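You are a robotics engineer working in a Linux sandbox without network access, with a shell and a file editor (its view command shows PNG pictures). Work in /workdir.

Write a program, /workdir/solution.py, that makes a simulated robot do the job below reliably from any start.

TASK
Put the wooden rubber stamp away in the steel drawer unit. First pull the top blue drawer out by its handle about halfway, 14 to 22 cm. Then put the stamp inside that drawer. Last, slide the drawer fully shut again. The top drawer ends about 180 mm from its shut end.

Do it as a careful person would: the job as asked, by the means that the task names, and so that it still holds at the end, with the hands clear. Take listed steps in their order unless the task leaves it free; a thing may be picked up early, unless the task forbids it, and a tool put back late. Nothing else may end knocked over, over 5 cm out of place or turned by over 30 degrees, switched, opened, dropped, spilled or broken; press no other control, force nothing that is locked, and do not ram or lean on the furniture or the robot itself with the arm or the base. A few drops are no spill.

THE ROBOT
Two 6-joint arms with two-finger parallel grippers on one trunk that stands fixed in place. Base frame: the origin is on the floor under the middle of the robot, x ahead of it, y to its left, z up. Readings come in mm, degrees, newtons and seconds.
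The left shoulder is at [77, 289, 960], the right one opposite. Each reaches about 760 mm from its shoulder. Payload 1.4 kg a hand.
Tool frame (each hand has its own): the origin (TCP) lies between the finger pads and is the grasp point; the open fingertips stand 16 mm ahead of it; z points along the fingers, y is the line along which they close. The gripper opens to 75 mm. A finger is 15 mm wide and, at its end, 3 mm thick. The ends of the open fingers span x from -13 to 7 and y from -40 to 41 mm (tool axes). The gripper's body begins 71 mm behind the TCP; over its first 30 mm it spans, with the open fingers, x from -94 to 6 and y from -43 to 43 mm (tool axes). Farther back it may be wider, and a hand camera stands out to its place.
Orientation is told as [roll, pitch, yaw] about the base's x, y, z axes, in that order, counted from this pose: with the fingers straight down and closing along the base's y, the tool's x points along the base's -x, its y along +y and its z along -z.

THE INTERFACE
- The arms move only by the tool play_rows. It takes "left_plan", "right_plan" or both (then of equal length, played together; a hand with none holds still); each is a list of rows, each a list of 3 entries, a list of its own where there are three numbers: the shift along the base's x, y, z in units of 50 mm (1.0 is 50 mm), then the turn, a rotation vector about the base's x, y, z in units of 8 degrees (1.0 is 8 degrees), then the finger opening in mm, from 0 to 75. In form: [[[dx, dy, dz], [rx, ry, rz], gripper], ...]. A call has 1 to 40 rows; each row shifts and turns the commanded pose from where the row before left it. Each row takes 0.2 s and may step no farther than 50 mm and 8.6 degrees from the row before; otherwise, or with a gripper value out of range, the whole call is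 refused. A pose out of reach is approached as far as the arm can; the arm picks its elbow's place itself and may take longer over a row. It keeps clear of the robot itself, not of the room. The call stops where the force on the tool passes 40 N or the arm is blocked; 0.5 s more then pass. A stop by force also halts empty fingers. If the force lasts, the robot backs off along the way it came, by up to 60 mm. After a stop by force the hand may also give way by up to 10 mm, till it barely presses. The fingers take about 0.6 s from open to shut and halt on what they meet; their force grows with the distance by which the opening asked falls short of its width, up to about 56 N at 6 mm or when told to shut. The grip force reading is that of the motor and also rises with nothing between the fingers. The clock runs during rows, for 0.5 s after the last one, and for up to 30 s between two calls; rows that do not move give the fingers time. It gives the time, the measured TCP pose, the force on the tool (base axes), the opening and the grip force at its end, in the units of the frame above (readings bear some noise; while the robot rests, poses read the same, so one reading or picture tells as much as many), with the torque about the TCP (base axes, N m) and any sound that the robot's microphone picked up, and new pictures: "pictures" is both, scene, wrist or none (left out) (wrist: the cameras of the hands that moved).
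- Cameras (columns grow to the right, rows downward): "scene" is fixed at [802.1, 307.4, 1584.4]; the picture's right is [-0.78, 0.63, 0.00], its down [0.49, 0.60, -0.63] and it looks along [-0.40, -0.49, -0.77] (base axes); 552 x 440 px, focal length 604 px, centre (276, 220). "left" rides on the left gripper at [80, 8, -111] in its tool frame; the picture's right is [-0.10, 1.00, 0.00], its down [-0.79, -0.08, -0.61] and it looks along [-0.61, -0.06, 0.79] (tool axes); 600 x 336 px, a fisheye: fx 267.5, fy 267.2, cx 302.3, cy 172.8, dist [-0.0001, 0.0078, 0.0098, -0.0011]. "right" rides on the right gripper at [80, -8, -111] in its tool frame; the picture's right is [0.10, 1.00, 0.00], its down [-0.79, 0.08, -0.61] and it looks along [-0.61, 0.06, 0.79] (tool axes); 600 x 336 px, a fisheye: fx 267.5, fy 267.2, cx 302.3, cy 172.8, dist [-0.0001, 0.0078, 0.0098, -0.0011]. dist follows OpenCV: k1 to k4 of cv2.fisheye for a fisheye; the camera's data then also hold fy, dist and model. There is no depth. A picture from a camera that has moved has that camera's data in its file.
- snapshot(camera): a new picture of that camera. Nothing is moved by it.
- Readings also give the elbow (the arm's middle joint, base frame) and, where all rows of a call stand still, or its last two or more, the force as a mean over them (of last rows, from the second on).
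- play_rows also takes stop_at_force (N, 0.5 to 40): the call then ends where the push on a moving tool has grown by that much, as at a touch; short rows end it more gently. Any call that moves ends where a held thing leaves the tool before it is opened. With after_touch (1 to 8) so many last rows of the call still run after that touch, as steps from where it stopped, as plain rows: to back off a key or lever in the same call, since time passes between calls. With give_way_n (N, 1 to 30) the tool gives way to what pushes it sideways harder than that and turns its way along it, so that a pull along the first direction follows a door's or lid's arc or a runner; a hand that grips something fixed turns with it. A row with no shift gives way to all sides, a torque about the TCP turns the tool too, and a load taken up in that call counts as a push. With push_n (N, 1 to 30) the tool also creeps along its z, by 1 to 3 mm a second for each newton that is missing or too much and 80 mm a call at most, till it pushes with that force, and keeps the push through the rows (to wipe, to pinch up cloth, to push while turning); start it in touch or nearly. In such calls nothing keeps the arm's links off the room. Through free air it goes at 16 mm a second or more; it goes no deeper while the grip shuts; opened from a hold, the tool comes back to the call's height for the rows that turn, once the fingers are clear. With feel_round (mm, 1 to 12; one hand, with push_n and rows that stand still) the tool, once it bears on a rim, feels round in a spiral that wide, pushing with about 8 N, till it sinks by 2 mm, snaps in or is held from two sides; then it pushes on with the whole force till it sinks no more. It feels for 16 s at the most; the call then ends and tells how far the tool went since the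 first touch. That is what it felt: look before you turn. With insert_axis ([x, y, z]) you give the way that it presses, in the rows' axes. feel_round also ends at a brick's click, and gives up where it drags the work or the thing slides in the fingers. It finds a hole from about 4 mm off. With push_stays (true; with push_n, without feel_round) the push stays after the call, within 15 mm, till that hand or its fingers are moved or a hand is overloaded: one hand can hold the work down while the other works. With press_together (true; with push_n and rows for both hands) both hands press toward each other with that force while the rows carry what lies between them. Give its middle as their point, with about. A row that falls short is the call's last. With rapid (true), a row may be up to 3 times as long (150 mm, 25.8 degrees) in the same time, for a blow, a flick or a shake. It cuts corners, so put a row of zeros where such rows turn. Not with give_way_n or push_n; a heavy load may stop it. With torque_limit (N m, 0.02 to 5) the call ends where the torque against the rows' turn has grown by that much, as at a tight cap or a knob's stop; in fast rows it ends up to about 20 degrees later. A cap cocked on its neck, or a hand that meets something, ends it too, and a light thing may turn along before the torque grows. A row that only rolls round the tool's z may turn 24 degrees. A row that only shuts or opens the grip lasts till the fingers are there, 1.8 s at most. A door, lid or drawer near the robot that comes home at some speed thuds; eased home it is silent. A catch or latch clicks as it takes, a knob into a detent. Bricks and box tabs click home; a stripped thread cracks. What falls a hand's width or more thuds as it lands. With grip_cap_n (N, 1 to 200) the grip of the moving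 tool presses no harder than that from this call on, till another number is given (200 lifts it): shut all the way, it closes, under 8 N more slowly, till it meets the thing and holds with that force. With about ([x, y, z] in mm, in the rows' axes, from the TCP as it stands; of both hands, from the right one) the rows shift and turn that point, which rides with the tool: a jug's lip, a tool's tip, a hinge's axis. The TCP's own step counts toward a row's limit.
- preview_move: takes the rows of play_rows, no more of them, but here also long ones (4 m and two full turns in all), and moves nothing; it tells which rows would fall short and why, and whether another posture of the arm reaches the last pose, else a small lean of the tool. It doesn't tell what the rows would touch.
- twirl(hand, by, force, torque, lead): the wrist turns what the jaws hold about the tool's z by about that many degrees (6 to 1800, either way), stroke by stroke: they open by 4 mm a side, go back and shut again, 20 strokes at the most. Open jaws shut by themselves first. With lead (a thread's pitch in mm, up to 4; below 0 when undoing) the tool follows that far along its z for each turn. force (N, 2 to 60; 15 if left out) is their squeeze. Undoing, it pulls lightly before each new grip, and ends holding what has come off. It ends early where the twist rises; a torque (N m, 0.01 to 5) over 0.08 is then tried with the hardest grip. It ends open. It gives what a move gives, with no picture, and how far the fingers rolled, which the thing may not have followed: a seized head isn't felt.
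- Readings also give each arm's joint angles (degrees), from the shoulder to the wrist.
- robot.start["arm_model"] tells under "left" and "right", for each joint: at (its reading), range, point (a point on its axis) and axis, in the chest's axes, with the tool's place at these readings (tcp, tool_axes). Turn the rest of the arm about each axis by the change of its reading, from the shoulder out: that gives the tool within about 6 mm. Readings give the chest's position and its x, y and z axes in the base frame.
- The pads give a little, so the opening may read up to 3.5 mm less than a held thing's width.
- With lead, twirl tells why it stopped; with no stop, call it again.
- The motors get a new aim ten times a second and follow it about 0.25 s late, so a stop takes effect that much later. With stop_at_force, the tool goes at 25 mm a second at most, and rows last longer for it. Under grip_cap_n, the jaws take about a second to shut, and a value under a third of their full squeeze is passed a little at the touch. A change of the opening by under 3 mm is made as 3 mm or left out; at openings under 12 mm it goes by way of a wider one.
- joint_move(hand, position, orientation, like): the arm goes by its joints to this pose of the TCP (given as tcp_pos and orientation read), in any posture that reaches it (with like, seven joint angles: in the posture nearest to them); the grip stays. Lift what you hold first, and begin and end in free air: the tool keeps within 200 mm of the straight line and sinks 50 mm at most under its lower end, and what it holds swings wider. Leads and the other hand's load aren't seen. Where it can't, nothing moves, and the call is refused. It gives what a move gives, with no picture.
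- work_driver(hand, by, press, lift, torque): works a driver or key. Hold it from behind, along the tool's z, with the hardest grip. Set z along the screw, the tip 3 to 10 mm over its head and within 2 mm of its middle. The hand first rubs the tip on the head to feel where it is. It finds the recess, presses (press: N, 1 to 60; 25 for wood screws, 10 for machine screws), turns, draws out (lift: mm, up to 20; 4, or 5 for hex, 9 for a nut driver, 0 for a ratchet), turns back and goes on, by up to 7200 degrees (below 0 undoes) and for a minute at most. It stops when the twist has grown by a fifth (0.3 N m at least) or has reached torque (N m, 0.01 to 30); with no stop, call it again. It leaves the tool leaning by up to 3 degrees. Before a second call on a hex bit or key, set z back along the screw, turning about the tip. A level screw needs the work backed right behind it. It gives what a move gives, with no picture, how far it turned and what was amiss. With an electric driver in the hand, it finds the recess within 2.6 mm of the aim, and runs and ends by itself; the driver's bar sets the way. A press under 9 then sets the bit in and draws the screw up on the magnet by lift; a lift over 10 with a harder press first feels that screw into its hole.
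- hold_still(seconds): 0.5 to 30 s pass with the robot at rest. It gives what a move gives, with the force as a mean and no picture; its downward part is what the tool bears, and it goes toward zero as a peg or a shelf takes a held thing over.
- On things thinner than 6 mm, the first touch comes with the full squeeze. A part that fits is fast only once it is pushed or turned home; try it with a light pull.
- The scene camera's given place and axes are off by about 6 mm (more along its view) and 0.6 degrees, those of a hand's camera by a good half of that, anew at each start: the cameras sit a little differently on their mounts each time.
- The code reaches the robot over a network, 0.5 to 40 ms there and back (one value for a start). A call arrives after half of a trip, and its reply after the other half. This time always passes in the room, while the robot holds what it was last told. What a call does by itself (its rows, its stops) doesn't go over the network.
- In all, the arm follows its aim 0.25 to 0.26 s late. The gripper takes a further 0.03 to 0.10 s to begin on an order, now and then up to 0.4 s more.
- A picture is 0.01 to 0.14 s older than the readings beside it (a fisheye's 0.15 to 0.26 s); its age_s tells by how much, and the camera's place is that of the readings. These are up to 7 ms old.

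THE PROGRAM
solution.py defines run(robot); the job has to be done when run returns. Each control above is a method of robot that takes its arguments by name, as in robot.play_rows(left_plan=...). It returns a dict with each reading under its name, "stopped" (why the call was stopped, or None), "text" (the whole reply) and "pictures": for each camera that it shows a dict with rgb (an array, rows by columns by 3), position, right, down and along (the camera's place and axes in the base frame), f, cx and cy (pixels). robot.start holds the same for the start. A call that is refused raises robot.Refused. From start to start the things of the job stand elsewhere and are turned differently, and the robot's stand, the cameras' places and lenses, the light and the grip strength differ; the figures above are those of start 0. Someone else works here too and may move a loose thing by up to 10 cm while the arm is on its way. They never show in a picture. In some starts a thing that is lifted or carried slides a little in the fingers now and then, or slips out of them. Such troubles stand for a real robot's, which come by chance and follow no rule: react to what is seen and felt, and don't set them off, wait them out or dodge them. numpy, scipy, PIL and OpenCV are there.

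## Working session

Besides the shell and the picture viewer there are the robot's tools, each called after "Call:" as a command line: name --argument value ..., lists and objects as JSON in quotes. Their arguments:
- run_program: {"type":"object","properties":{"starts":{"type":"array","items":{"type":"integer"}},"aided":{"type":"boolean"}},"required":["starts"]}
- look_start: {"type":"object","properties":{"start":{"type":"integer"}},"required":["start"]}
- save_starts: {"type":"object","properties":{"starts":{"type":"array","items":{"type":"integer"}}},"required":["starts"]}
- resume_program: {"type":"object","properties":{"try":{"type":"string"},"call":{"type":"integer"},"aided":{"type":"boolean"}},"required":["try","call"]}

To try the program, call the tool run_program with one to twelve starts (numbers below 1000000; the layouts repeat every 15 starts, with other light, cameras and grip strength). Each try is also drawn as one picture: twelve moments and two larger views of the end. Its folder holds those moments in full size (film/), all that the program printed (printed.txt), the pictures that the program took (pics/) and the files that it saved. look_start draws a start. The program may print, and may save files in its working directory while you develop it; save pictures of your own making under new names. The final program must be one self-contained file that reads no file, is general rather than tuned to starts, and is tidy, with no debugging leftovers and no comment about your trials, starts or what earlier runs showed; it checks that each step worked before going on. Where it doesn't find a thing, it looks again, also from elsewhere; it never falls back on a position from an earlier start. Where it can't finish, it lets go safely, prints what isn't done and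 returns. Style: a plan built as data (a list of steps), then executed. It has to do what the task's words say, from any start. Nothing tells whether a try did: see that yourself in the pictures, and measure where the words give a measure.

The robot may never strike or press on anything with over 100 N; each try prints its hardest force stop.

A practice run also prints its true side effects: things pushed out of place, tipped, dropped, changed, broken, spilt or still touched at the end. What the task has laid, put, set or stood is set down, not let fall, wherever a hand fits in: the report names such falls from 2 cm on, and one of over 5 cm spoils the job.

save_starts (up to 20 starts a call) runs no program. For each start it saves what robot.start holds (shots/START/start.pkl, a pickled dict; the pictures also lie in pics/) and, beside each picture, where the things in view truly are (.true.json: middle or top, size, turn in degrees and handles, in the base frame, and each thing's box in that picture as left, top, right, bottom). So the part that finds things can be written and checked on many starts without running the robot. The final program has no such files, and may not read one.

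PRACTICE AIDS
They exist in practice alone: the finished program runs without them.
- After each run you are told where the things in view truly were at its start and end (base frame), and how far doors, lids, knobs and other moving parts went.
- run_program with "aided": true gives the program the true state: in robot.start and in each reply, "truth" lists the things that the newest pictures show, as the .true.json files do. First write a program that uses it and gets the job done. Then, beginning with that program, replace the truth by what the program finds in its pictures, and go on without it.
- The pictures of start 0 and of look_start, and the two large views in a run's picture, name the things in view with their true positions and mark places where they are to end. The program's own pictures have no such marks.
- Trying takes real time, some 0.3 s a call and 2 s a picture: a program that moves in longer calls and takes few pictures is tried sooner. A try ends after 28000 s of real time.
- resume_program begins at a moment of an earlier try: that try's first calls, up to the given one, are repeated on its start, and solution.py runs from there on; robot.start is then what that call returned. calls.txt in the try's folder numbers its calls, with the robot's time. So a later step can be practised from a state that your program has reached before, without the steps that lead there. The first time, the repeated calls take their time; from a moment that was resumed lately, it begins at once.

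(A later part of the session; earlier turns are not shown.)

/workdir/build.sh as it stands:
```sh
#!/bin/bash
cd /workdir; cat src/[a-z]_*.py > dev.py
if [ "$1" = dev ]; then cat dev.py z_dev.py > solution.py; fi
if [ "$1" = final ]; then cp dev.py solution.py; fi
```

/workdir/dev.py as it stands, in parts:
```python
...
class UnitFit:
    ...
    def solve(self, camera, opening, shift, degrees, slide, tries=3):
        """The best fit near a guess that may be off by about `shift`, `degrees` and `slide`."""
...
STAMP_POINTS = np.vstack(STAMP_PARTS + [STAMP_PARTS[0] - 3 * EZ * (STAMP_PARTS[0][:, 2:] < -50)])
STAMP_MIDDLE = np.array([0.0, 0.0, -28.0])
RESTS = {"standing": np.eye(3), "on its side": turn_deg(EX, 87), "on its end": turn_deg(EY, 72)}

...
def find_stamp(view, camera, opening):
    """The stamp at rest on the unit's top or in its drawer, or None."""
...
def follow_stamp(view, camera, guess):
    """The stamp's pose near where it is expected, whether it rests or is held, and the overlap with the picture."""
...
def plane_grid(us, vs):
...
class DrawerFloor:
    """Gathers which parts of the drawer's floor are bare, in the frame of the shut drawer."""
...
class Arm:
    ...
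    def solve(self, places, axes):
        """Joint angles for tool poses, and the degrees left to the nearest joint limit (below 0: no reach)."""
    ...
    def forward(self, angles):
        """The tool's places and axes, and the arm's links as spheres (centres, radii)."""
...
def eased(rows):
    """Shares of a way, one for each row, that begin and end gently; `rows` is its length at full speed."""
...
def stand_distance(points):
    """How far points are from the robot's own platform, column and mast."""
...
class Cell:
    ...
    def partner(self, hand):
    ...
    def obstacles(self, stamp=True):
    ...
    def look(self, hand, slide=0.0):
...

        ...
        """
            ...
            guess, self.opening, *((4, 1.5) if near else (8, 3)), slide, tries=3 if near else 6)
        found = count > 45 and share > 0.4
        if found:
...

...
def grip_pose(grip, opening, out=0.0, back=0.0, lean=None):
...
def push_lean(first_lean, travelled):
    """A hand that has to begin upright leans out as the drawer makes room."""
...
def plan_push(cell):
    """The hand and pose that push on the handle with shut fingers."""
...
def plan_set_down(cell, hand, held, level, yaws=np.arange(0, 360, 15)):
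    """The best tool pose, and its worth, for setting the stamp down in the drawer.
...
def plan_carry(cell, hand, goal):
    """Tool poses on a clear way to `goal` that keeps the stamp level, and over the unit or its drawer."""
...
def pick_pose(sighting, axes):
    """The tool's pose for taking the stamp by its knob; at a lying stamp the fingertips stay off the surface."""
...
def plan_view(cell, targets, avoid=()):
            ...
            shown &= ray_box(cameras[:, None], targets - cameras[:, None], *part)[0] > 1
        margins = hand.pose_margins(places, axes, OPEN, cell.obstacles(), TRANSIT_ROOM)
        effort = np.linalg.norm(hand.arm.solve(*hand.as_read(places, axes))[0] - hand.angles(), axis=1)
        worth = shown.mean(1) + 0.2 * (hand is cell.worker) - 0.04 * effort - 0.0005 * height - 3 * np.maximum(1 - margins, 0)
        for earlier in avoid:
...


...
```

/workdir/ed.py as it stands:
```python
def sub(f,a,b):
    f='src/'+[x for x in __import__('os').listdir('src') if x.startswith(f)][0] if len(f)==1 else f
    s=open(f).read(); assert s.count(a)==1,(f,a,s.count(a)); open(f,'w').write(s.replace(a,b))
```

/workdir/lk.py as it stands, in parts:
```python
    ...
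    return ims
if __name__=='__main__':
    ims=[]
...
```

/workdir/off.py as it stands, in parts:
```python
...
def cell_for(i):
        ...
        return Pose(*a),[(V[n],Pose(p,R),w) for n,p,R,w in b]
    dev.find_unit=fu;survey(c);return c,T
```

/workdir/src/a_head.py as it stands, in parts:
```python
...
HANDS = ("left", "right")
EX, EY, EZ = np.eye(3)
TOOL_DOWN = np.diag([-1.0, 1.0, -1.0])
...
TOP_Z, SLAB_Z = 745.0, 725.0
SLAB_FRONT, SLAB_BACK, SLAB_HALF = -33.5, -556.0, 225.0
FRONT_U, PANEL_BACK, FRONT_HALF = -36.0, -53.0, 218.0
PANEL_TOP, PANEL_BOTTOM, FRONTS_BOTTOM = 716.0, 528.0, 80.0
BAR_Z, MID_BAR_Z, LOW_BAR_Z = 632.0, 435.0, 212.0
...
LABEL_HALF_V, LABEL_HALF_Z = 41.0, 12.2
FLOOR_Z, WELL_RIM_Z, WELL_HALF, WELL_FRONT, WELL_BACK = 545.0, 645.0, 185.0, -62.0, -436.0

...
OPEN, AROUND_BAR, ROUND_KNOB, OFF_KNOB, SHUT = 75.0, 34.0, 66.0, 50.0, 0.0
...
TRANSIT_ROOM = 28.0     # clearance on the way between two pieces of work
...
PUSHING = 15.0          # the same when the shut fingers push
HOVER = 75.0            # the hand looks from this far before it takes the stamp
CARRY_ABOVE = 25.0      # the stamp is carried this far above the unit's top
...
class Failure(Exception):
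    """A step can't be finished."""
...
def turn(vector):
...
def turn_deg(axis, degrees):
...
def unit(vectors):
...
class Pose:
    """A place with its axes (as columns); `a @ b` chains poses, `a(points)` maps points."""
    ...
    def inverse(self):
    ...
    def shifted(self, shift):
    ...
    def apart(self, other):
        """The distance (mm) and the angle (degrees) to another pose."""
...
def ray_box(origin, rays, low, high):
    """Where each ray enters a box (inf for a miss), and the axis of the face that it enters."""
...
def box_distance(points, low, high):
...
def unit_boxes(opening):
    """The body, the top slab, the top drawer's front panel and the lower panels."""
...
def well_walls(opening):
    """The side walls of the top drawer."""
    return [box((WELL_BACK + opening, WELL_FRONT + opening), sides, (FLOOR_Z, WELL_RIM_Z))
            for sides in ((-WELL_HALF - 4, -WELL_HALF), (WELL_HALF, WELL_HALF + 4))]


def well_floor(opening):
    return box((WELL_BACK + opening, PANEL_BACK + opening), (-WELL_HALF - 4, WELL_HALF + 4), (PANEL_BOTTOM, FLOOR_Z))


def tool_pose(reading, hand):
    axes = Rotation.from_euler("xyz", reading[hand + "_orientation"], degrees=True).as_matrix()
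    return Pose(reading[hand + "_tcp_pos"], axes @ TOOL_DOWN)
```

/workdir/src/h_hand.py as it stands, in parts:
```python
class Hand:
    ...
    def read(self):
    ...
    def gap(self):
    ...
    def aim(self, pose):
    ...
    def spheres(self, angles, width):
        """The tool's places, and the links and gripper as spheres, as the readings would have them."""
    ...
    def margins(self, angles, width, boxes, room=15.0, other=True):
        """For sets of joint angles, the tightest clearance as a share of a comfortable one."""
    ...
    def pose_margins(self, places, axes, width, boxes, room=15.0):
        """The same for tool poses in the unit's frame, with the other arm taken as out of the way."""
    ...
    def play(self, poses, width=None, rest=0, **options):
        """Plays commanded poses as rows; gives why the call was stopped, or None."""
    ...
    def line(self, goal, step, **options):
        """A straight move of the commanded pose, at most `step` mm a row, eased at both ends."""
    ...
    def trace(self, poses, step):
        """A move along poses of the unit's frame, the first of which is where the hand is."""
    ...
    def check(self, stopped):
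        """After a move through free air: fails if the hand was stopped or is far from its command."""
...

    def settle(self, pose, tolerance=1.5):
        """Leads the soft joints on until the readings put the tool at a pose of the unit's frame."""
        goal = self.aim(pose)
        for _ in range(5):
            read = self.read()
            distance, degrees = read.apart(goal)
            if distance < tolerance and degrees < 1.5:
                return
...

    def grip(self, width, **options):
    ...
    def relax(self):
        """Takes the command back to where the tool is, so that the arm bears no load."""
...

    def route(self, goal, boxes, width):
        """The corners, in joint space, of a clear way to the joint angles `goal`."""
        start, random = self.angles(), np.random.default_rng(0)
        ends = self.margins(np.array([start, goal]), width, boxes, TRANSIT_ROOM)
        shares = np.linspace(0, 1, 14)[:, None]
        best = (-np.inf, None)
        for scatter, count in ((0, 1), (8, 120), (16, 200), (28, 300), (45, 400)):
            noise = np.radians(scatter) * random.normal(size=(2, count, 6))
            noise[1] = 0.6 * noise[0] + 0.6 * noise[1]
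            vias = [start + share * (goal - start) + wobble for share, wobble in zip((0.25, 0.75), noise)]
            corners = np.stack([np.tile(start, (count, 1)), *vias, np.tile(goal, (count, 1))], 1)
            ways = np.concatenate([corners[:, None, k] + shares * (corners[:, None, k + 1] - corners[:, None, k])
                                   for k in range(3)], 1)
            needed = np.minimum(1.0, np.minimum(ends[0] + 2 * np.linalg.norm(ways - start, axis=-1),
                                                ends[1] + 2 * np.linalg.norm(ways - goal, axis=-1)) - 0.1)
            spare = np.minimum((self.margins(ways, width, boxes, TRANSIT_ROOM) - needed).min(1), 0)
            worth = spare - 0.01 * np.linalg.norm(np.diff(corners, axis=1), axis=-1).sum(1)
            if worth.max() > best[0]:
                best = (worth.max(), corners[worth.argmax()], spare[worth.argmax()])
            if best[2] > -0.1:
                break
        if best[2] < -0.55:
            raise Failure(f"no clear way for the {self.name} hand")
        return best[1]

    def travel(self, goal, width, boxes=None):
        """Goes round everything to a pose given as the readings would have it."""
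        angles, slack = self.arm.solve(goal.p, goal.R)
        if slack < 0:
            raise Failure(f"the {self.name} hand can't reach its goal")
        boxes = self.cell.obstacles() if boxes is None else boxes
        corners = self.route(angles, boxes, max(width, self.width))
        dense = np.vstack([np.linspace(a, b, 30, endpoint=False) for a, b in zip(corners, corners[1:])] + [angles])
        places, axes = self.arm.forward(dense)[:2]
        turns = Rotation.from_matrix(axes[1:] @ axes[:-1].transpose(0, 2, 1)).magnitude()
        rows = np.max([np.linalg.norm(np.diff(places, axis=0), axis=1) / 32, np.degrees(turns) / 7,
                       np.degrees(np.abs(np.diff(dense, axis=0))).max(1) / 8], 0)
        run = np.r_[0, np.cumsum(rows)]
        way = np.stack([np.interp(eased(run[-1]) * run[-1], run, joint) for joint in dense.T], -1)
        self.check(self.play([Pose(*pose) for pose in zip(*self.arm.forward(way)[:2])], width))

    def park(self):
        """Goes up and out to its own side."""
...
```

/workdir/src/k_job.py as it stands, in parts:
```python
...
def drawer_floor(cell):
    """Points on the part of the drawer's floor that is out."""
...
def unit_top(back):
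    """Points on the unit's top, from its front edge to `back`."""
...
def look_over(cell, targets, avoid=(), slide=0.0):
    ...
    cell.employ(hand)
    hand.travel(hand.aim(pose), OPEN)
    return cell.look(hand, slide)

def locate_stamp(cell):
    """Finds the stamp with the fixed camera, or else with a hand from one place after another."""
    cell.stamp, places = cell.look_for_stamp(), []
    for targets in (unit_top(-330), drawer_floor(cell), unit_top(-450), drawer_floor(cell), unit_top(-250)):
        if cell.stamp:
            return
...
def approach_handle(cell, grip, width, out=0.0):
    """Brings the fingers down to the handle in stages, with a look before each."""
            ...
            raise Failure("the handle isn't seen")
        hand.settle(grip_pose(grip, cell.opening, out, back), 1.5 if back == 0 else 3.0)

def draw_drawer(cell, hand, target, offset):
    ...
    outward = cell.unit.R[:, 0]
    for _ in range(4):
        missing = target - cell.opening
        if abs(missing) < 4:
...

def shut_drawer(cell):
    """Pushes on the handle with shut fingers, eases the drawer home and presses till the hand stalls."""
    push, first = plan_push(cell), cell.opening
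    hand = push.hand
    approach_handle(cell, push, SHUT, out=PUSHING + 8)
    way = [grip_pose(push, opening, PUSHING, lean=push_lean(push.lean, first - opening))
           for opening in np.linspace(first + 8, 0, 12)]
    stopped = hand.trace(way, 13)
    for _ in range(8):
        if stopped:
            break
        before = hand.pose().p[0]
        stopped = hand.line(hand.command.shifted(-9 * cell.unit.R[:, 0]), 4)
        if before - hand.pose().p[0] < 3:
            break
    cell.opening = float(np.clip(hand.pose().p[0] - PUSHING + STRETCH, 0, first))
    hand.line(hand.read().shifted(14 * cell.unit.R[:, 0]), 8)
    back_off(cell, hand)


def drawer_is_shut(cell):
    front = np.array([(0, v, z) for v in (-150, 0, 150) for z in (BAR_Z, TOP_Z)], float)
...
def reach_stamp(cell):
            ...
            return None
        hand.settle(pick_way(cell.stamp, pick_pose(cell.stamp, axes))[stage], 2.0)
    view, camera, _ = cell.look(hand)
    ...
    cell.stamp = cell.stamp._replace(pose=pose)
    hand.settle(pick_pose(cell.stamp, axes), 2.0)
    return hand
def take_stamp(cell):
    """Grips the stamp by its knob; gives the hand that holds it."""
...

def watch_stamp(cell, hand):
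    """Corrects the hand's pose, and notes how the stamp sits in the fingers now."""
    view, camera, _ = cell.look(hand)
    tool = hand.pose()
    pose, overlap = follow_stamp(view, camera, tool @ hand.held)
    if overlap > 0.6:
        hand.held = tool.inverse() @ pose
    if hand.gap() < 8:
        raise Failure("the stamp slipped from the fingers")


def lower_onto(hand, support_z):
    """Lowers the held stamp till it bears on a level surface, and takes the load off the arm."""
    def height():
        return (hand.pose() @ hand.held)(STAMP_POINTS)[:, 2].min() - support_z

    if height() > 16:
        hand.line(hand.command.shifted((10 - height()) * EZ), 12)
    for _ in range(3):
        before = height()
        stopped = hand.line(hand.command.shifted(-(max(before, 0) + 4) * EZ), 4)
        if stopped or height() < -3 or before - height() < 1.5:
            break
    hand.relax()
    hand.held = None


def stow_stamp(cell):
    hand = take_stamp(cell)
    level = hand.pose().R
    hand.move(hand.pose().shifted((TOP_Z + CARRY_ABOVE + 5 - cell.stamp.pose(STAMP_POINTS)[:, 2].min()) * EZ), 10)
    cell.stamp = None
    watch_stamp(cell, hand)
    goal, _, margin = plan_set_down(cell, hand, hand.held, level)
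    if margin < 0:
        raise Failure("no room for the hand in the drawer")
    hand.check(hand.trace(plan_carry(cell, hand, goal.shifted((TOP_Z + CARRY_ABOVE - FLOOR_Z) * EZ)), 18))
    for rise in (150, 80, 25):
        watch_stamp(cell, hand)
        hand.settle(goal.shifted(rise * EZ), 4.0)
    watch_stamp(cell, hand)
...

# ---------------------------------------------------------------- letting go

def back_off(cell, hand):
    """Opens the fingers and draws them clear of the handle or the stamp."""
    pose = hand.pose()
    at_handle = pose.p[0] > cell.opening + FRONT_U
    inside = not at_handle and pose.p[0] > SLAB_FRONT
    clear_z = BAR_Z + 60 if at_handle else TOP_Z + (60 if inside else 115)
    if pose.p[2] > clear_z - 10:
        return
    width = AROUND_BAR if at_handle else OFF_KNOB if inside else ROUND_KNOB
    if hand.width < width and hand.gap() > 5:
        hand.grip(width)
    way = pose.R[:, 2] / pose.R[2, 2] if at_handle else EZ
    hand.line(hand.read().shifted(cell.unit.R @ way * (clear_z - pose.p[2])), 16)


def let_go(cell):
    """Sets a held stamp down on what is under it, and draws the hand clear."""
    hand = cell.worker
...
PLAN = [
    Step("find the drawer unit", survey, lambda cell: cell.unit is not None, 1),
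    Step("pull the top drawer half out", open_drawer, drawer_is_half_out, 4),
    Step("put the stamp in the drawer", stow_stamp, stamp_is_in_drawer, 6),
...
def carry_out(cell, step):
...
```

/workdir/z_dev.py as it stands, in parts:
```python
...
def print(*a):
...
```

View /workdir/t.png

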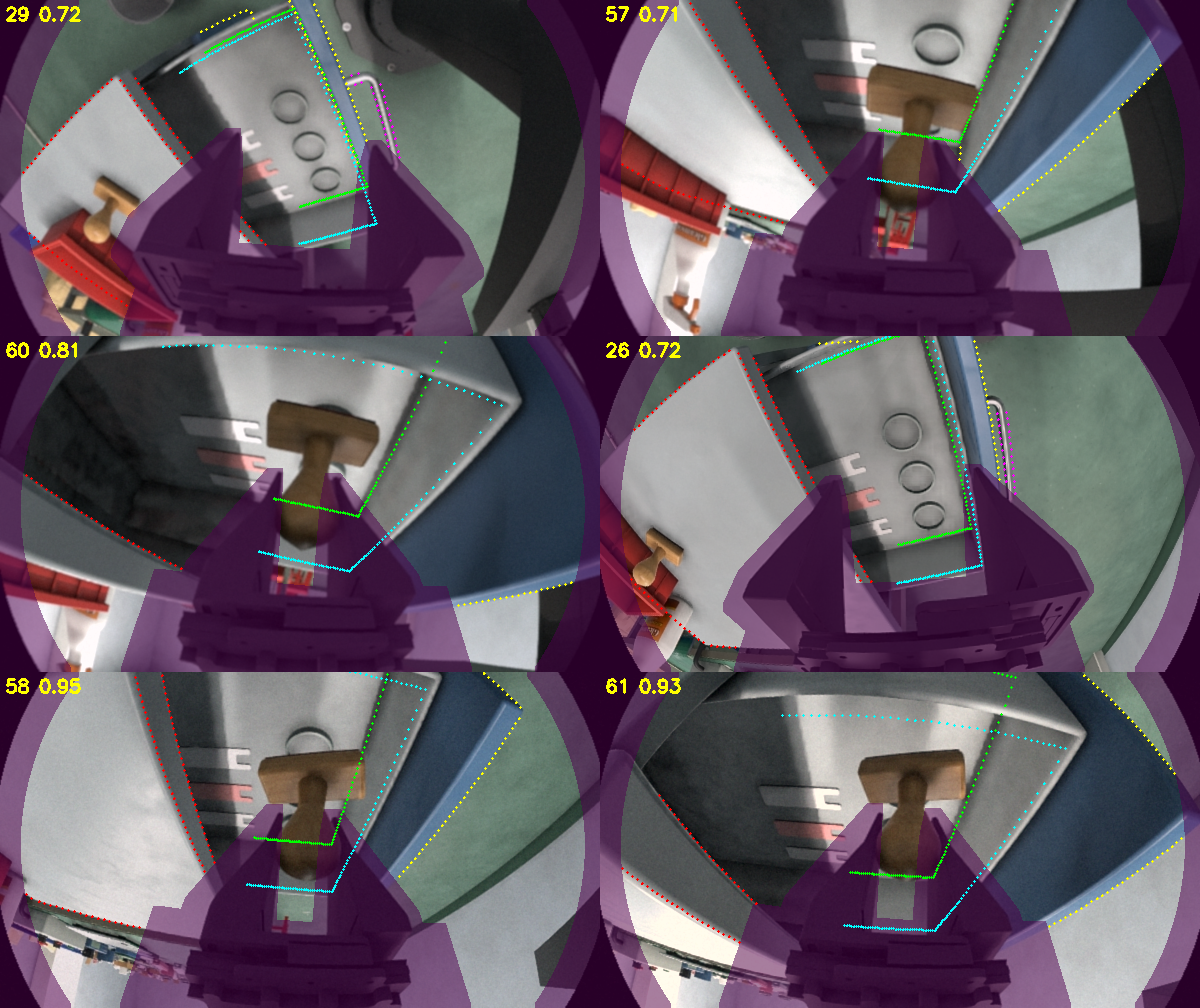

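```bash
cd /workdir && python - <<'E'
from ed import sub
import re
sub('a','545.0, 645.0, 185.0','545.0, 650.0, 186.0')
sub('a','((-WELL_HALF - 4, -WELL_HALF), (WELL_HALF, WELL_HALF + 4))','((-WELL_HALF - 8, -WELL_HALF), (WELL_HALF, WELL_HALF + 8))')
sub('a','(-WELL_HALF - 4, WELL_HALF + 4), (PANEL_BOTTOM','(-WELL_HALF - 8, WELL_HALF + 8), (PANEL_BOTTOM')
s=open('src/h_hand.py').read()
a=s.index('    def route(');b=s.index('    def park(')
s=s[:a]+'''    def route(self, goal, boxes, width):
        """The corners, in joint space, of a short and clear way to the joint angles `goal`."""
        start, random = self.angles(), np.random.default_rng(0)
        ends = self.margins(np.array([start, goal]), width, boxes, TRANSIT_ROOM) - 0.05
        best = start + np.array([[0], [0.2], [0.8], [1]]) * (goal - start)
        shares = np.linspace(0, 1, 14)[:, None]
        for scatter in (0, 5, 12, 25, 40, 15, 8, 4, 2):
            noise = np.radians(scatter) * random.normal(size=(130 if scatter else 1, 4, 6))
            noise[:, 2] = random.choice((0, 0.7), (len(noise), 1)) * noise[:, 1] + 0.7 * noise[:, 2]
            noise[0] = noise[:, 0] = noise[:, 3] = 0
            corners = best + noise * random.choice((0, 1, 1), noise.shape)
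            legs = np.diff(corners, axis=1)
            ways = (corners[:, :3, None] + shares * legs[:, :, None]).reshape(len(corners), -1, 6)
            needed = np.minimum(ends[0] + 3 * np.linalg.norm(ways - start, axis=-1),
                                ends[1] + 3 * np.linalg.norm(ways - goal, axis=-1))
            lack = np.maximum(np.minimum(needed, 1) - self.margins(ways, width, boxes, TRANSIT_ROOM), 0)
            index = (lack.max(1) + lack.mean(1) + 0.12 * np.linalg.norm(legs, axis=-1).sum(1)).argmin()
            best = corners[index]
            if not scatter and not lack.any():
                break
        if lack[index].max() > 0.5:
            raise Failure(f"no clear way for the {self.name} hand")
        return best

    def travel(self, goal, width):
        """Goes round everything to a pose given as the readings would have it; slowly where room is short."""
        angles, slack = self.arm.solve(goal.p, goal.R)
        if slack < 0:
            raise Failure(f"the {self.name} hand can't reach its goal")
        boxes, narrow = self.cell.obstacles(), min(width, self.width)
        corners = self.route(angles, boxes, narrow)
        dense = np.vstack([np.linspace(a, b, 30, endpoint=False) for a, b in zip(corners, corners[1:])] + [angles])
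        places, axes = self.arm.forward(dense)[:2]
        turns = Rotation.from_matrix(axes[1:] @ axes[:-1].transpose(0, 2, 1)).magnitude()
        rows = np.max([np.linalg.norm(np.diff(places, axis=0), axis=1) / 32, np.degrees(turns) / 7,
                       np.degrees(np.abs(np.diff(dense, axis=0))).max(1) / 8], 0)
        care = np.clip(3 - 1.4 * self.margins(dense[1:], narrow, boxes, TRANSIT_ROOM), 1, 2.5)
        run = np.r_[0, np.cumsum(rows * care + 1e-6)]
        way = np.stack([np.interp(eased(run[-1]) * run[-1], run, joint) for joint in dense.T], -1)
        self.check(self.play([Pose(*pose) for pose in zip(*self.arm.forward(way)[:2])], narrow))
        if width > narrow + 3:
            self.grip(width)

'''+s[b:]
open('src/h_hand.py','w').write(s)
sub('h','''    def settle(self, pose, tolerance=1.5):''','''    def settle(self, pose, tolerance):''')
sub('h','''        for _ in range(5):
            read''','''        for _ in range(4):
            read''')
sub('h','if distance < tolerance and degrees < 1.5:','if distance < tolerance and degrees < 2:')
sub('i','count > 45 and share > 0.4','count * share > 18 and share > 0.4')
sub('j','margins = hand.pose_margins(places, axes, OPEN, cell.obstacles(), TRANSIT_ROOM)','margins = hand.pose_margins(places, axes, hand.width, cell.obstacles(), TRANSIT_ROOM)')
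sub('j','- 0.04 * effort','- 0.08 * effort')
sub('k','hand.travel(hand.aim(pose), OPEN)','hand.travel(hand.aim(pose), hand.width)')
sub('k','1.5 if back == 0 else 3.0)','2.5 if back == 0 else 5.0)')
sub('k','[stage], 2.0)','[stage], 4.0)')
sub('k','hand.settle(pick_pose(cell.stamp, axes), 2.0)','hand.settle(pick_pose(cell.stamp, axes), 2.5)')
s=open('src/k_job.py').read()
a=s.index('def shut_drawer(');b=s.index('def drawer_is_shut(')
s=s[:a]+'''def shut_drawer(cell):
    """Pushes on the handle with shut fingers, and eases the drawer home till the hand stalls."""
    push, first = plan_push(cell), cell.opening
    hand, inward = push.hand, -cell.unit.R[:, 0]
    approach_handle(cell, push, SHUT, out=PUSHING + 8)
    way = [grip_pose(push, opening, PUSHING, lean=push_lean(push.lean, first - opening))
           for opening in np.linspace(first + 8, min(first, 10), 12)]
    stopped = hand.trace(way, 13)
    for _ in range(9):
        before = hand.pose().p[0]
        cell.opening = float(np.clip(before - PUSHED_AT, 0, first))
        near = cell.opening < 22
        stopped = stopped or hand.line(hand.command.shifted(inward * (8 if near else cell.opening - 14)), 0.7 if near else 6)
        if stopped or (before - hand.pose().p[0] < 2.5 and hand.read().apart(hand.command)[0] > 15):
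            break
    hand.line(hand.read().shifted(-14 * inward), 8)
    back_off(cell, hand)


'''+s[b:]
a=s.index('def watch_stamp(');b=s.index('# ---------------------------------------------------------------- letting go')
s=s[:a]+'''def watch_stamp(cell, hand):
    """Corrects the hand's pose, and notes how the stamp sits in the fingers now."""
    view, camera, _ = cell.look(hand)
    if hand.gap() < 8:
        raise Failure("the stamp slipped from the fingers")
    tool = hand.pose()
    sights = (tool @ hand.held)(STAMP_POINTS) - camera.p
    if all(ray_box(camera.p, sights, *wall)[0].min() > 1 for wall in well_walls(cell.opening)):
        pose, overlap = follow_stamp(view, camera, tool @ hand.held)
        if overlap > 0.65:
            hand.held = tool.inverse() @ pose


def lower_onto(hand, support_z):
    """Lowers the held stamp till it bears on a level surface, and takes the load off the arm."""
    def height():
        return (hand.pose() @ hand.held)(STAMP_POINTS)[:, 2].min() - support_z

    stopped = height() > 12 and hand.line(hand.command.shifted((8 - height()) * EZ), 10)
    first_lag = hand.read().p[2] - hand.command.p[2]
    for _ in range(7):
        if stopped or height() < -12 or (hand.read().p[2] - hand.command.p[2] > max(first_lag, 1) + 3 and height() < 10):
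            break
        stopped = hand.line(hand.command.shifted(-4 * EZ), 3)
    hand.relax()
    hand.held = None


def stow_stamp(cell):
    hand = take_stamp(cell)
    level = hand.pose().R
    lift = TOP_Z + CARRY_ABOVE - cell.stamp.pose(STAMP_POINTS)[:, 2].min()
    cell.stamp = None
    hand.settle(hand.pose().shifted((lift + 4) * EZ), 7.0)
    watch_stamp(cell, hand)
    goal, _, margin = plan_set_down(cell, hand, hand.held, level)
    if margin < 0:
        raise Failure("no room for the hand in the drawer")
    hand.check(hand.trace(plan_carry(cell, hand, goal.shifted((TOP_Z + CARRY_ABOVE + 4 - FLOOR_Z) * EZ)), 18))
    for rise in (150, 80, 25):
        watch_stamp(cell, hand)
        hand.settle(goal.shifted(rise * EZ), 5.0)
    lower_onto(hand, FLOOR_Z)
    back_off(cell, hand)


def stamp_is_in_drawer(cell):
    view, camera, _ = cell.look(cell.worker)
    cell.stamp = find_stamp(view, camera, cell.opening)
    if not cell.stamp:
        locate_stamp(cell)
    return cell.stamp.in_drawer


'''+s[b:]
s=s.replace('''    for targets in (unit_top(-330), drawer_floor(cell), unit_top(-450), drawer_floor(cell), unit_top(-250)):
''','''    regions = [unit_top(-330), drawer_floor(cell), unit_top(-450), drawer_floor(cell), unit_top(-250)]
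    for targets in regions[:] if not in_drawer else [drawer_floor(cell)] + regions:
''').replace('def locate_stamp(cell):','def locate_stamp(cell, in_drawer=False):').replace('''        locate_stamp(cell)
    return cell.stamp.in_drawer''','''        locate_stamp(cell, in_drawer=cell.worker.pose().p[0] > SLAB_FRONT)
    return cell.stamp.in_drawer''').replace('for targets in regions[:] if not in_drawer else [drawer_floor(cell)] + regions:','for targets in [drawer_floor(cell)] * in_drawer + regions:')
open('src/k_job.py','w').write(s)
sub('a','HOVER = 75.0 ','PUSHED_AT = 4.0         # the same, as the readings have it while they push\nHOVER = 75.0 ')
E
./build.sh dev; cat > sim.py <<'E'
from off import *
import sys
class Sim:
    class Refused(Exception): pass
    def __init__(s,cell,stamp):
        s.c=cell;s.start=cell.reading;s.cmd={h:tool_pose(s.start,h) for h in HANDS};s.w={h:75. for h in HANDS};s.op=0.;s.stamp=stamp;s.held=None;s.bar=None
        s.t=0;s.calls=0;s.worst={};s.phase='';s.maxop=0;s.boxes=cell.clutter.boxes();s.log=[]
    def note(s,k,v,info):
        k=(s.phase,k)
        if k not in s.worst or v<s.worst[k][0]: s.worst[k]=(v,info)
    def play_rows(s,**k):
        h=[x for x in HANDS if x+'_plan' in k][0];H=s.c.hands[HANDS.index(h)];U=s.c.unit;s.calls+=1;s.t+=.5
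        for sh,ro,w in k[h+'_plan']:
            assert np.linalg.norm(sh)<=1 and np.linalg.norm(ro)*8<=8.6,(sh,ro)
            p=s.cmd[h]=Pose(s.cmd[h].p+50*np.array(sh),turn(np.radians(8*np.array(ro)))@s.cmd[h].R);s.t+=.2
            t=U.inverse()@p;bar=t.inverse()((s.op,t.p[1],BAR_Z));near=abs(bar[2])<22 and abs(t.p[1])<90
            if w==0 and s.w[h]>0 and s.bar is None and s.held is None:
                if near and abs(bar[1])<s.w[h]/2: s.bar=h
                elif np.linalg.norm(s.stamp.pose.p-t.p)<12: s.held=(h,t.inverse()@s.stamp.pose)
            if w>0 and s.bar==h: s.bar=None
            if w>0 and s.held and s.held[0]==h:
                s.held=None;s.stamp=s.stamp._replace(in_drawer=s.stamp.pose.p[2]<700)
            s.w[h]=w
            if s.bar==h: s.w[h]=11.5;s.op=max(0,t.p[0]-4)
            elif near and w==34 and abs(bar[1])<40 and t.p[0]>s.op: s.op=max(s.op,t.p[0]-16)
            elif near and w==0 and abs(bar[1])<40:
                s.op=max(0,min(s.op,t.p[0]-4))
                if t.p[0]<4: t=t.shifted((4-t.p[0])*EX)
            if s.held and s.held[0]==h:
                s.w[h]=28;q=t@s.held[1];lo=q(STAMP_POINTS)[:,2].min()
                if lo<FLOOR_Z: t=t.shifted((FLOOR_Z-lo)*EZ);q=t@s.held[1]
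                s.stamp=s.stamp._replace(pose=q)
            s.maxop=max(s.maxop,s.op);s.at=getattr(s,'at',dict(s.cmd));s.at[h]=p=U@t
            q,sl=H.arm.solve(p.p,p.R);s.note('joint',float(sl),h)
            pl,li,gr,ra=H.spheres(q,s.w[h]);P=np.concatenate([li,pl+gr]);real=U.inverse()(P)
            s.note('stand',(stand_distance(P)-ra).min(),h)
            O=s.c.partner(H);a,b,c_,d=O.spheres(O.angles(),O.width);s.note('other',((cdist(P,np.vstack([b,a+c_]))-d).min(1)-ra).min(),h)
            n=len(ra)-(3 if H.held is not None else 0)
            for nm,bx in (('unit',unit_boxes(s.op)+well_walls(s.op)),('things',s.boxes)):
                D=np.array([box_distance(real[:n],*b)-ra[:n] for b in bx]);i=np.unravel_index(D.argmin(),D.shape);s.note(nm,D.min(),(int(i[0]),int(i[1]),t.p.round().tolist()))
        r=dict(s.start);r['stopped']=None
        for g in HANDS:
            p=s.at[g];r[g+'_tcp_pos']=p.p;r[g+'_orientation']=Rotation.from_matrix(p.R@TOOL_DOWN).as_euler('xyz',degrees=True);r[g+'_width']=s.w[g]
        s.log.append((s.phase,h,round(s.t,1),t.p.round().tolist()))
        return r
def floor_add(f,*a):
    P=plane_grid(f.us,f.vs);f.seen[:]=True
    for v,r in((40,30),(-45,27),(-130,24)): f.marks[np.abs(np.hypot(P[...,0]+133,P[...,1]-v)-r)<4]=1
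    f.marks[(P[...,0]<-205)&(P[...,1]<50)&(P[...,1]>-140)]=.3
def simulate(i,move=(0,0),rest='standing',yaw=None,verbose=False,inside=None):
    c,T=cell_for(i);st=c.stamp
    R=st.pose.R if yaw is None else turn_deg(EZ,yaw)@RESTS[rest]
    p=st.pose.p+(*move,0);p[2]=TOP_Z-(STAMP_POINTS@R.T)[:,2].min()
    st=st._replace(pose=Pose(p,R),rest=rest);c.stamp=st
    for h in c.hands: h.shift=np.zeros(3);h.twist=np.eye(3)
    S=Sim(c,st);c.robot=S
    def look(hand,slide=0.):
        if slide: c.opening=S.op
        return None,hand.pose()@c.lenses[hand.name].mount,True
    c.look=look;c.look_for_stamp=lambda:S.stamp;dev.find_stamp=lambda *a:S.stamp;dev.follow_stamp=lambda v,cam,g:(g,.9);DrawerFloor.add=floor_add
    ok=True;t0=time.time()
    for st_,ph in zip(dev.PLAN[1:],('open','stow','shut','park')):
        S.phase=ph
        if inside is not None and ph=='stow':
            p=np.array([*inside,FLOOR_Z-(STAMP_POINTS@R.T)[:,2].min()]);S.stamp=st._replace(pose=Pose(p,R),in_drawer=True)
        if not carry_out(c,st_._replace(tries=1)): ok=False;break
    bad={k:(round(float(v[0])),v[1]) for k,v in S.worst.items() if v[0]<{'joint':4,'stand':25,'other':30,'unit':11,'things':14}[k[1]]}
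    print(i,np.round(move),rest,yaw,'OK' if ok else 'FAIL '+ph,'op %.0f'%S.maxop,'t %.0f'%S.t,'cpu %.0f'%(time.time()-t0),S.stamp.pose.p.round(),bad,flush=True)
    if verbose:
        for l in S.log:print(l)
    return S
if __name__=='__main__':
    for i in map(int,sys.argv[1:]): simulate(i)
E
export OMP_NUM_THREADS=1; (python sim.py 0 1 2 3 4 5 6 7 > o1.txt 2>&1 &) ; python sim.py 8 9 10 11 12 13 14 > o2.txt 2>&1; sleep 12; cat o1.txt o2.txt
```

```text
0 [0 0] standing None OK op 181 t 105 cpu 9 [ 28. 120. 607.] {('open', 'joint'): (1, 'left')}
1 [0 0] standing None OK op 180 t 94 cpu 15 [ 44. 120. 607.] {('open', 'unit'): (10, (2, 20, [115.0, -0.0, 628.0])), ('shut', 'unit'): (4, (2, 26, [177.0, -0.0, 628.0]))}
2 [0 0] standing None OK op 179 t 89 cpu 9 [ 43. 135. 607.] {('open', 'stand'): (4, 'right')}
3 [0 0] standing None OK op 181 t 104 cpu 6 [ 44. 135. 607.] {('open', 'joint'): (2, 'left')}
put the stamp in the drawer: neither hand can take the stamp to the drawer
4 [0 0] standing None OK op 179 t 59 cpu 11 [ 44. 135. 807.] {}
5 [0 0] standing None OK op 179 t 97 cpu 5 [ 27. 120. 607.] {('open', 'stand'): (23, 'left')}
8 [0 0] standing None OK op 180 t 104 cpu 6 [ 44. 135. 607.] {}
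9 [0 0] standing None OK op 179 t 98 cpu 9 [ 43. 135. 607.] {('open', 'stand'): (10, 'left')}
10 [0 0] standing None OK op 179 t 96 cpu 5 [ 43. 120. 607.] {('open', 'stand'): (24, 'left'), ('open', 'unit'): (11, (2, 37, [-2.0, -34.0, 630.0]))}
put the stamp in the drawer: neither hand can take the stamp to the drawer
11 [0 0] standing None OK op 179 t 62 cpu 8 [ 43. 120. 807.] {('open', 'stand'): (22, 'right')}
12 [0 0] standing None OK op 180 t 100 cpu 7 [ 28. 120. 607.] {('open', 'stand'): (24, 'left'), ('open', 'unit'): (8, (2, 20, [-1.0, -34.0, 629.0])), ('shut', 'unit'): (5, (1, 11, [4.0, -34.0, 624.0]))}
13 [0 0] standing None OK op 180 t 93 cpu 14 [ 44. 135. 607.] {('open', 'unit'): (11, (2, 25, [-1.0, 0.0, 629.0])), ('shut', 'unit'): (7, (2, 26, [177.0, 0.0, 627.0]))}
14 [0 0] standing None OK op 179 t 99 cpu 5 [ 43. 135. 607.] {('open', 'stand'): (11, 'left')}
```

```bash
cd /workdir && cat o1.txt | tail -3; python - <<'E'
from ed import sub
s=open('src/k_job.py').read()
a=s.index('def back_off(');b=s.index('def let_go(')
s=s[:a]+'''def back_off(cell, hand):
    """Opens the fingers and draws them clear of the handle or the stamp."""
    pose = hand.pose()
    if pose.p[0] > cell.opening + FRONT_U:
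        ahead = (np.array([cell.opening, pose.p[1], BAR_Z]) - pose.p) @ pose.R[:, 2]
        width, way, length = AROUND_BAR, -pose.R[:, 2], 50 - ahead
    elif pose.p[0] > SLAB_FRONT:
        width, way, length = OFF_KNOB, EZ, TOP_Z + 60 - pose.p[2]
    else:
        width, way, length = ROUND_KNOB, EZ, TOP_Z + 115 - pose.p[2]
    if length > 10:
        if hand.width < width and hand.gap() > 5:
            hand.grip(width)
        hand.line(hand.read().shifted(cell.unit.R @ way * length), 16)


'''+s[b:]
open('src/k_job.py','w').write(s)
sub('off.py','dev.find_unit=fu;','dev.find_unit=fu;dev.find_stamp=find_stamp;')
E
./build.sh dev; export OMP_NUM_THREADS=1; (python sim.py 0 1 2 3 4 5 6 > o1.txt 2>&1 &) ; python sim.py 7 8 9 10 11 12 13 14 > o2.txt 2>&1; sleep 22; cat o1.txt o2.txt
```

```text
5 [0 0] standing None OK op 179 t 97 cpu 5 [ 27. 120. 607.] {('open', 'stand'): (23, 'left')}
6 [0 0] standing None OK op 160 t 99 cpu 14 [ 34. 135. 607.] {('open', 'stand'): (18, 'left'), ('open', 'unit'): (3, (2, 11, [101.0, -1.0, 629.0])), ('shut', 'unit'): (-5, (2, 38, [158.0, 0.0, 629.0]))}
7 [0 0] standing None OK op 179 t 94 cpu 11 [ 59. 120. 607.] {('open', 'stand'): (11, 'left')}
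0 [0 0] standing None OK op 180 t 105 cpu 9 [ 28. 120. 607.] {}
1 [0 0] standing None OK op 180 t 94 cpu 15 [ 44. 120. 607.] {('open', 'unit'): (10, (2, 20, [115.0, -0.0, 628.0])), ('shut', 'unit'): (4, (2, 38, [177.0, 0.0, 628.0]))}
2 [0 0] standing None OK op 179 t 99 cpu 6 [ 43. 120. 607.] {}
3 [0 0] standing None OK op 180 t 101 cpu 6 [ 44. 120. 607.] {}
4 [0 0] standing None OK op 179 t 88 cpu 14 [  43. -135.  607.] {}
5 [0 0] standing None OK op 179 t 96 cpu 5 [ 43. 120. 607.] {}
6 [0 0] standing None OK op 160 t 96 cpu 16 [ 34. 120. 607.] {('open', 'stand'): (22, 'left'), ('open', 'unit'): (3, (2, 11, [101.0, -1.0, 629.0])), ('shut', 'unit'): (-5, (2, 38, [158.0, 0.0, 629.0]))}
7 [0 0] standing None OK op 179 t 93 cpu 11 [ 43. 135. 607.] {}
8 [0 0] standing None OK op 180 t 104 cpu 6 [ 44. 135. 607.] {}
9 [0 0] standing None OK op 179 t 99 cpu 9 [ 43. 120. 607.] {}
10 [0 0] standing None OK op 179 t 94 cpu 6 [ 43. 120. 607.] {('open', 'unit'): (11, (2, 37, [-2.0, -34.0, 630.0]))}
11 [0 0] standing None OK op 179 t 87 cpu 14 [  43. -105.  607.] {}
12 [0 0] standing None OK op 180 t 95 cpu 6 [ 28. 120. 607.] {('open', 'stand'): (24, 'left'), ('open', 'unit'): (8, (2, 20, [-1.0, -34.0, 629.0])), ('shut', 'unit'): (5, (1, 11, [4.0, -34.0, 624.0]))}
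13 [0 0] standing None OK op 180 t 98 cpu 15 [ 44. 135. 607.] {('open', 'unit'): (11, (2, 25, [-1.0, 0.0, 629.0])), ('shut', 'unit'): (7, (2, 38, [177.0, 0.0, 627.0]))}
14 [0 0] standing None OK op 179 t 99 cpu 6 [ 43. 120. 607.] {}
```

Call:
run_program --starts '[6,2,4,12,13,10]' --aided true

```text
start 6: the program ran to its end; ended at 164 s after 104 calls; force stops 1, the hardest at 42 N; side effects: none; picture: runs/010_start6/film.png
truly, at the start (base frame, mm): top drawer middle [567.0, 80.0, 593.0], slid to 0.0 (shut 0.0, open 360.0); rubber stamp middle [491.0, -40.0, 784.0], turned 155.0 degrees; spray bottle trigger middle [693.0, 255.0, 970.0], turned to -0.0 degrees (shut 0.0, open 20.0); spray bottle middle [729.0, 255.0, 880.0], turned 0.0 degrees; red reject tray middle [720.0, 80.0, 780.0], turned -90.0 degrees
truly, at the end (base frame, mm): top drawer middle [511.0, 80.0, 593.0], slid to 55.4 (shut 0.0, open 360.0); rubber stamp middle [374.0, 98.0, 754.0], turned 146.0 degrees; trim ring middle [464.0, 125.0, 551.0], turned -90.0 degrees; trim ring middle [464.0, 40.0, 551.0], turned -90.0 degrees; trim ring middle [464.0, 210.0, 551.0], turned -90.0 degrees; red reject tray middle [720.0, 80.0, 780.0], turned -90.0 degrees; spray bottle middle [729.0, 255.0, 880.0], turned 0.0 degrees; spray bottle trigger middle [693.0, 255.0, 970.0], turned to -0.0 degrees (shut 0.0, open 20.0); middle drawer middle [562.0, 80.0, 392.0], slid to 0.0 (shut 0.0, open 360.0)
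truly, parts that move: top drawer slides from 0 (shut) to 360 (open) mm: 0 at the start, 0 to 150.8 on the way, 55.4 at the end; spray bottle trigger turns from 0 (shut) to 20 (open) degrees: -0 at the start, -0 to -0 on the way, -0 at the end; middle drawer slides from 0 (shut) to 360 (open) mm: 0 at the start, 0 to 0 on the way, 0 at the end
pull the top drawer half out: the left hand didn't get there (it fell short)
pull the top drawer half out: the handle isn't seen
pull the top drawer half out: the right hand didn't get there (it fell short)
pull the top drawer half out: neither hand reaches the handle
put the stamp in the drawer: the right hand didn't get there (it fell short)
Traceback (most recent call last):
  File "solution.py", line 1721, in run
    _run(_Spy(robot))
    ~~~~^^^^^^^^^^^^^
  File "solution.py", line 1633, in run
    if not carry_out(cell, step):
           ~~~~~~~~~^^^^^^^^^^^^
  File "solution.py", line 1623, in carry_out
    if step.check(cell):
       ~~~~~~~~~~^^^^^^
  File "solution.py", line 1559, in stamp_is_in_drawer
    locate_stamp(cell, in_drawer=cell.worker.pose().p[0] > SLAB_FRONT)
    ~~~~~~~~~~~~^^^^^^^^^^^^^^^^^^^^^^^^^^^^^^^^^^^^^^^^^^^^^^^^^^^^^^
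  File "solution.py", line 1361, in locate_stamp
    for targets in [drawer_floor(cell)] * in_drawer + regions:
                   ~~~~~~~~~~~~~~~~~~~~~^~~~~~~~~~~
TypeError: can't multiply sequence by non-int of type 'numpy.bool'

start 2: the program ran to its end; ended at 93 s after 61 calls; force stops 0; side effects: none; picture: runs/010_start2/film.png
truly, at the start (base frame, mm): top drawer middle [556.0, 104.0, 593.0], slid to 0.0 (shut 0.0, open 360.0); rubber stamp middle [621.0, 198.0, 784.0], turned -60.0 degrees; spray bottle trigger middle [623.0, 418.0, 970.0], turned to -0.0 degrees (shut 0.0, open 20.0); kitchen scale tare button middle [416.0, 480.0, 769.0], slid to -0.0 (shut 0.0, open 2.0); spray bottle middle [649.0, 444.0, 880.0], turned 45.0 degrees
truly, at the end (base frame, mm): top drawer middle [428.0, -25.0, 593.0], slid to 181.6 (shut 0.0, open 360.0); rubber stamp middle [490.0, -149.0, 584.0], turned -91.0 degrees; top drawer top [480.0, 27.0, 545.0], turned -45.0 degrees; trim ring middle [423.0, -86.0, 551.0], turned -45.0 degrees; trim ring middle [363.0, -26.0, 551.0], turned -45.0 degrees; handle cover middle [493.0, 27.0, 546.0], turned 45.0 degrees; handle cover middle [444.0, 76.0, 546.0], turned 45.0 degrees; trim ring middle [303.0, 34.0, 551.0], turned -45.0 degrees; handle cover middle [394.0, 126.0, 546.0], turned 45.0 degrees
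truly, parts that move: top drawer slides from 0 (shut) to 360 (open) mm: 0 at the start, 0 to 181.6 on the way, 181.6 at the end; spray bottle trigger turns from 0 (shut) to 20 (open) degrees: -0 at the start, -0 to -0 on the way, -0 at the end; kitchen scale tare button slides from 0 (shut) to 2 (open) mm: -0 at the start, -0 to -0 on the way, -0 at the end; belt stop button slides from 0 (shut) to 4 (open) mm: -0 at the start, -0 to -0 on the way, -0 at the end; belt start button slides from 0 (shut) to 4 (open) mm: -0 at the start, -0 to -0 on the way, -0 at the end; belt speed dial turns from 0 (shut) to 180 (open) degrees: 0 at the start, 0 to 0 on the way, 0 at the end; middle drawer slides from 0 (shut) to 360 (open) mm: 0 at the start, 0 to 0 on the way, 0 at the end
Traceback (most recent call last):
  File "solution.py", line 1721, in run
    _run(_Spy(robot))
    ~~~~^^^^^^^^^^^^^
  File "solution.py", line 1633, in run
    if not carry_out(cell, step):
           ~~~~~~~~~^^^^^^^^^^^^
  File "solution.py", line 1623, in carry_out
    if step.check(cell):
       ~~~~~~~~~~^^^^^^
  File "solution.py", line 1559, in stamp_is_in_drawer
    locate_stamp(cell, in_drawer=cell.worker.pose().p[0] > SLAB_FRONT)
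    ~~~~~~~~~~~~^^^^^^^^^^^^^^^^^^^^^^^^^^^^^^^^^^^^^^^^^^^^^^^^^^^^^^
  File "solution.py", line 1361, in locate_stamp
    for targets in [drawer_floor(cell)] * in_drawer + regions:
                   ~~~~~~~~~~~~~~~~~~~~~^~~~~~~~~~~
TypeError: can't multiply sequence by non-int of type 'numpy.bool'

start 4: the program ran to its end; ended at 173 s after 106 calls; force stops 0; side effects: none; picture: runs/010_start4/film.png
truly, at the start (base frame, mm): top drawer middle [280.0, -417.0, 593.0], slid to 0.0 (shut 0.0, open 360.0); rubber stamp middle [316.0, -353.0, 784.0], turned -91.0 degrees; spray bottle trigger middle [372.0, -643.0, 970.0], turned to -0.0 degrees (shut 0.0, open 20.0); red reject tray middle [197.0, -670.0, 780.0], turned -180.0 degrees; spray bottle middle [372.0, -679.0, 880.0], turned -90.0 degrees
truly, at the end (base frame, mm): top drawer middle [280.0, -417.0, 593.0], slid to -0.0 (shut 0.0, open 360.0); rubber stamp middle [408.0, -368.0, 596.0], turned -64.0 degrees; spray bottle trigger middle [372.0, -643.0, 970.0], turned to -0.0 degrees (shut 0.0, open 20.0); spray bottle middle [372.0, -679.0, 880.0], turned -90.0 degrees; red reject tray middle [197.0, -670.0, 780.0], turned -180.0 degrees; kitchen scale tare button middle [645.0, -584.0, 769.0], slid to -0.0 (shut 0.0, open 2.0)
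truly, parts that move: top drawer slides from 0 (shut) to 360 (open) mm: 0 at the start, 0 to 181.7 on the way, -0 at the end; spray bottle trigger turns from 0 (shut) to 20 (open) degrees: -0 at the start, -0 to -0 on the way, -0 at the end; kitchen scale tare button slides from 0 (shut) to 2 (open) mm: -0 at the start, -0 to -0 on the way, -0 at the end; middle drawer slides from 0 (shut) to 360 (open) mm: 0 at the start, 0 to 0 on the way, 0 at the end
The stamp is in the top drawer, and the drawer is shut.

start 12: the program ran to its end; ended at 142 s after 85 calls; force stops 0; side effects: none; picture: runs/010_start12/film.png
truly, at the start (base frame, mm): top drawer middle [493.0, -167.0, 593.0], slid to 0.0 (shut 0.0, open 360.0); rubber stamp middle [349.0, -171.0, 784.0], turned -17.0 degrees; red reject tray middle [607.0, -412.0, 780.0], turned -135.0 degrees; spray bottle trigger middle [711.0, -269.0, 970.0], turned to -0.0 degrees (shut 0.0, open 20.0)
truly, at the end (base frame, mm): top drawer middle [493.0, -167.0, 593.0], slid to -0.0 (shut 0.0, open 360.0); red reject tray middle [607.0, -412.0, 780.0], turned -135.0 degrees; spray bottle trigger middle [711.0, -269.0, 970.0], turned to -0.0 degrees (shut 0.0, open 20.0)
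truly, parts that move: top drawer slides from 0 (shut) to 360 (open) mm: 0 at the start, 0 to 179.6 on the way, -0 at the end; spray bottle trigger turns from 0 (shut) to 20 (open) degrees: -0 at the start, -0 to -0 on the way, -0 at the end; middle drawer slides from 0 (shut) to 360 (open) mm: 0 at the start, 0 to 0 on the way, 0 at the end
The stamp is in the top drawer, and the drawer is shut.

start 13: the program ran to its end; ended at 133 s after 91 calls; force stops 0; side effects: none; picture: runs/010_start13/film.png
truly, at the start (base frame, mm): top drawer middle [617.0, -70.0, 593.0], slid to 0.0 (shut 0.0, open 360.0); rubber stamp middle [621.0, -100.0, 784.0], turned -95.0 degrees
truly, at the end (base frame, mm): top drawer middle [446.0, -70.0, 593.0], slid to 170.9 (shut 0.0, open 360.0); rubber stamp middle [422.0, -192.0, 584.0], turned -51.0 degrees; top drawer top [519.0, -70.0, 545.0], turned -90.0 degrees; trim ring middle [399.0, -110.0, 551.0], turned -90.0 degrees; handle cover middle [529.0, -80.0, 546.0], turned 0.0 degrees; trim ring middle [399.0, -25.0, 551.0], turned -90.0 degrees; handle cover middle [529.0, -10.0, 546.0], turned 0.0 degrees; trim ring middle [399.0, 60.0, 551.0], turned -90.0 degrees; handle cover middle [529.0, 60.0, 546.0], turned 0.0 degrees; red reject tray middle [826.0, -70.0, 780.0], turned -90.0 degrees
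truly, parts that move: top drawer slides from 0 (shut) to 360 (open) mm: 0 at the start, 0 to 170.9 on the way, 170.9 at the end; middle drawer slides from 0 (shut) to 360 (open) mm: 0 at the start, 0 to 0 on the way, 0 at the end; spray bottle trigger turns from 0 (shut) to 20 (open) degrees: -0 at the start, -0 to -0 on the way, -0 at the end
pull the top drawer half out: the left hand didn't get there (it fell short)
Traceback (most recent call last):
  File "solution.py", line 1721, in run
    _run(_Spy(robot))
    ~~~~^^^^^^^^^^^^^
  File "solution.py", line 1633, in run
    if not carry_out(cell, step):
           ~~~~~~~~~^^^^^^^^^^^^
  File "solution.py", line 1623, in carry_out
    if step.check(cell):
       ~~~~~~~~~~^^^^^^
  File "solution.py", line 1559, in stamp_is_in_drawer
    locate_stamp(cell, in_drawer=cell.worker.pose().p[0] > SLAB_FRONT)
    ~~~~~~~~~~~~^^^^^^^^^^^^^^^^^^^^^^^^^^^^^^^^^^^^^^^^^^^^^^^^^^^^^^
  File "solution.py", line 1361, in locate_stamp
    for targets in [drawer_floor(cell)] * in_drawer + regions:
                   ~~~~~~~~~~~~~~~~~~~~~^~~~~~~~~~~
TypeError: can't multiply sequence by non-int of type 'numpy.bool'

start 10: the program ran to its end; ended at 142 s after 86 calls; force stops 0; side effects: none; picture: runs/010_start10/film.png
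truly, at the start (base frame, mm): top drawer middle [528.0, -132.0, 593.0], slid to 0.0 (shut 0.0, open 360.0); rubber stamp middle [381.0, -121.0, 784.0], turned -124.0 degrees; red reject tray middle [658.0, -361.0, 780.0], turned -135.0 degrees; spray bottle trigger middle [762.0, -218.0, 970.0], turned to -0.0 degrees (shut 0.0, open 20.0)
truly, at the end (base frame, mm): top drawer middle [528.0, -132.0, 593.0], slid to -0.0 (shut 0.0, open 360.0); red reject tray middle [658.0, -361.0, 780.0], turned -135.0 degrees
truly, parts that move: top drawer slides from 0 (shut) to 360 (open) mm: 0 at the start, 0 to 180.6 on the way, -0 at the end; spray bottle trigger turns from 0 (shut) to 20 (open) degrees: -0 at the start, -0 to -0 on the way, -0 at the end; middle drawer slides from 0 (shut) to 360 (open) mm: 0 at the start, 0 to 0 on the way, 0 at the end
The stamp is in the top drawer, and the drawer is shut.
```

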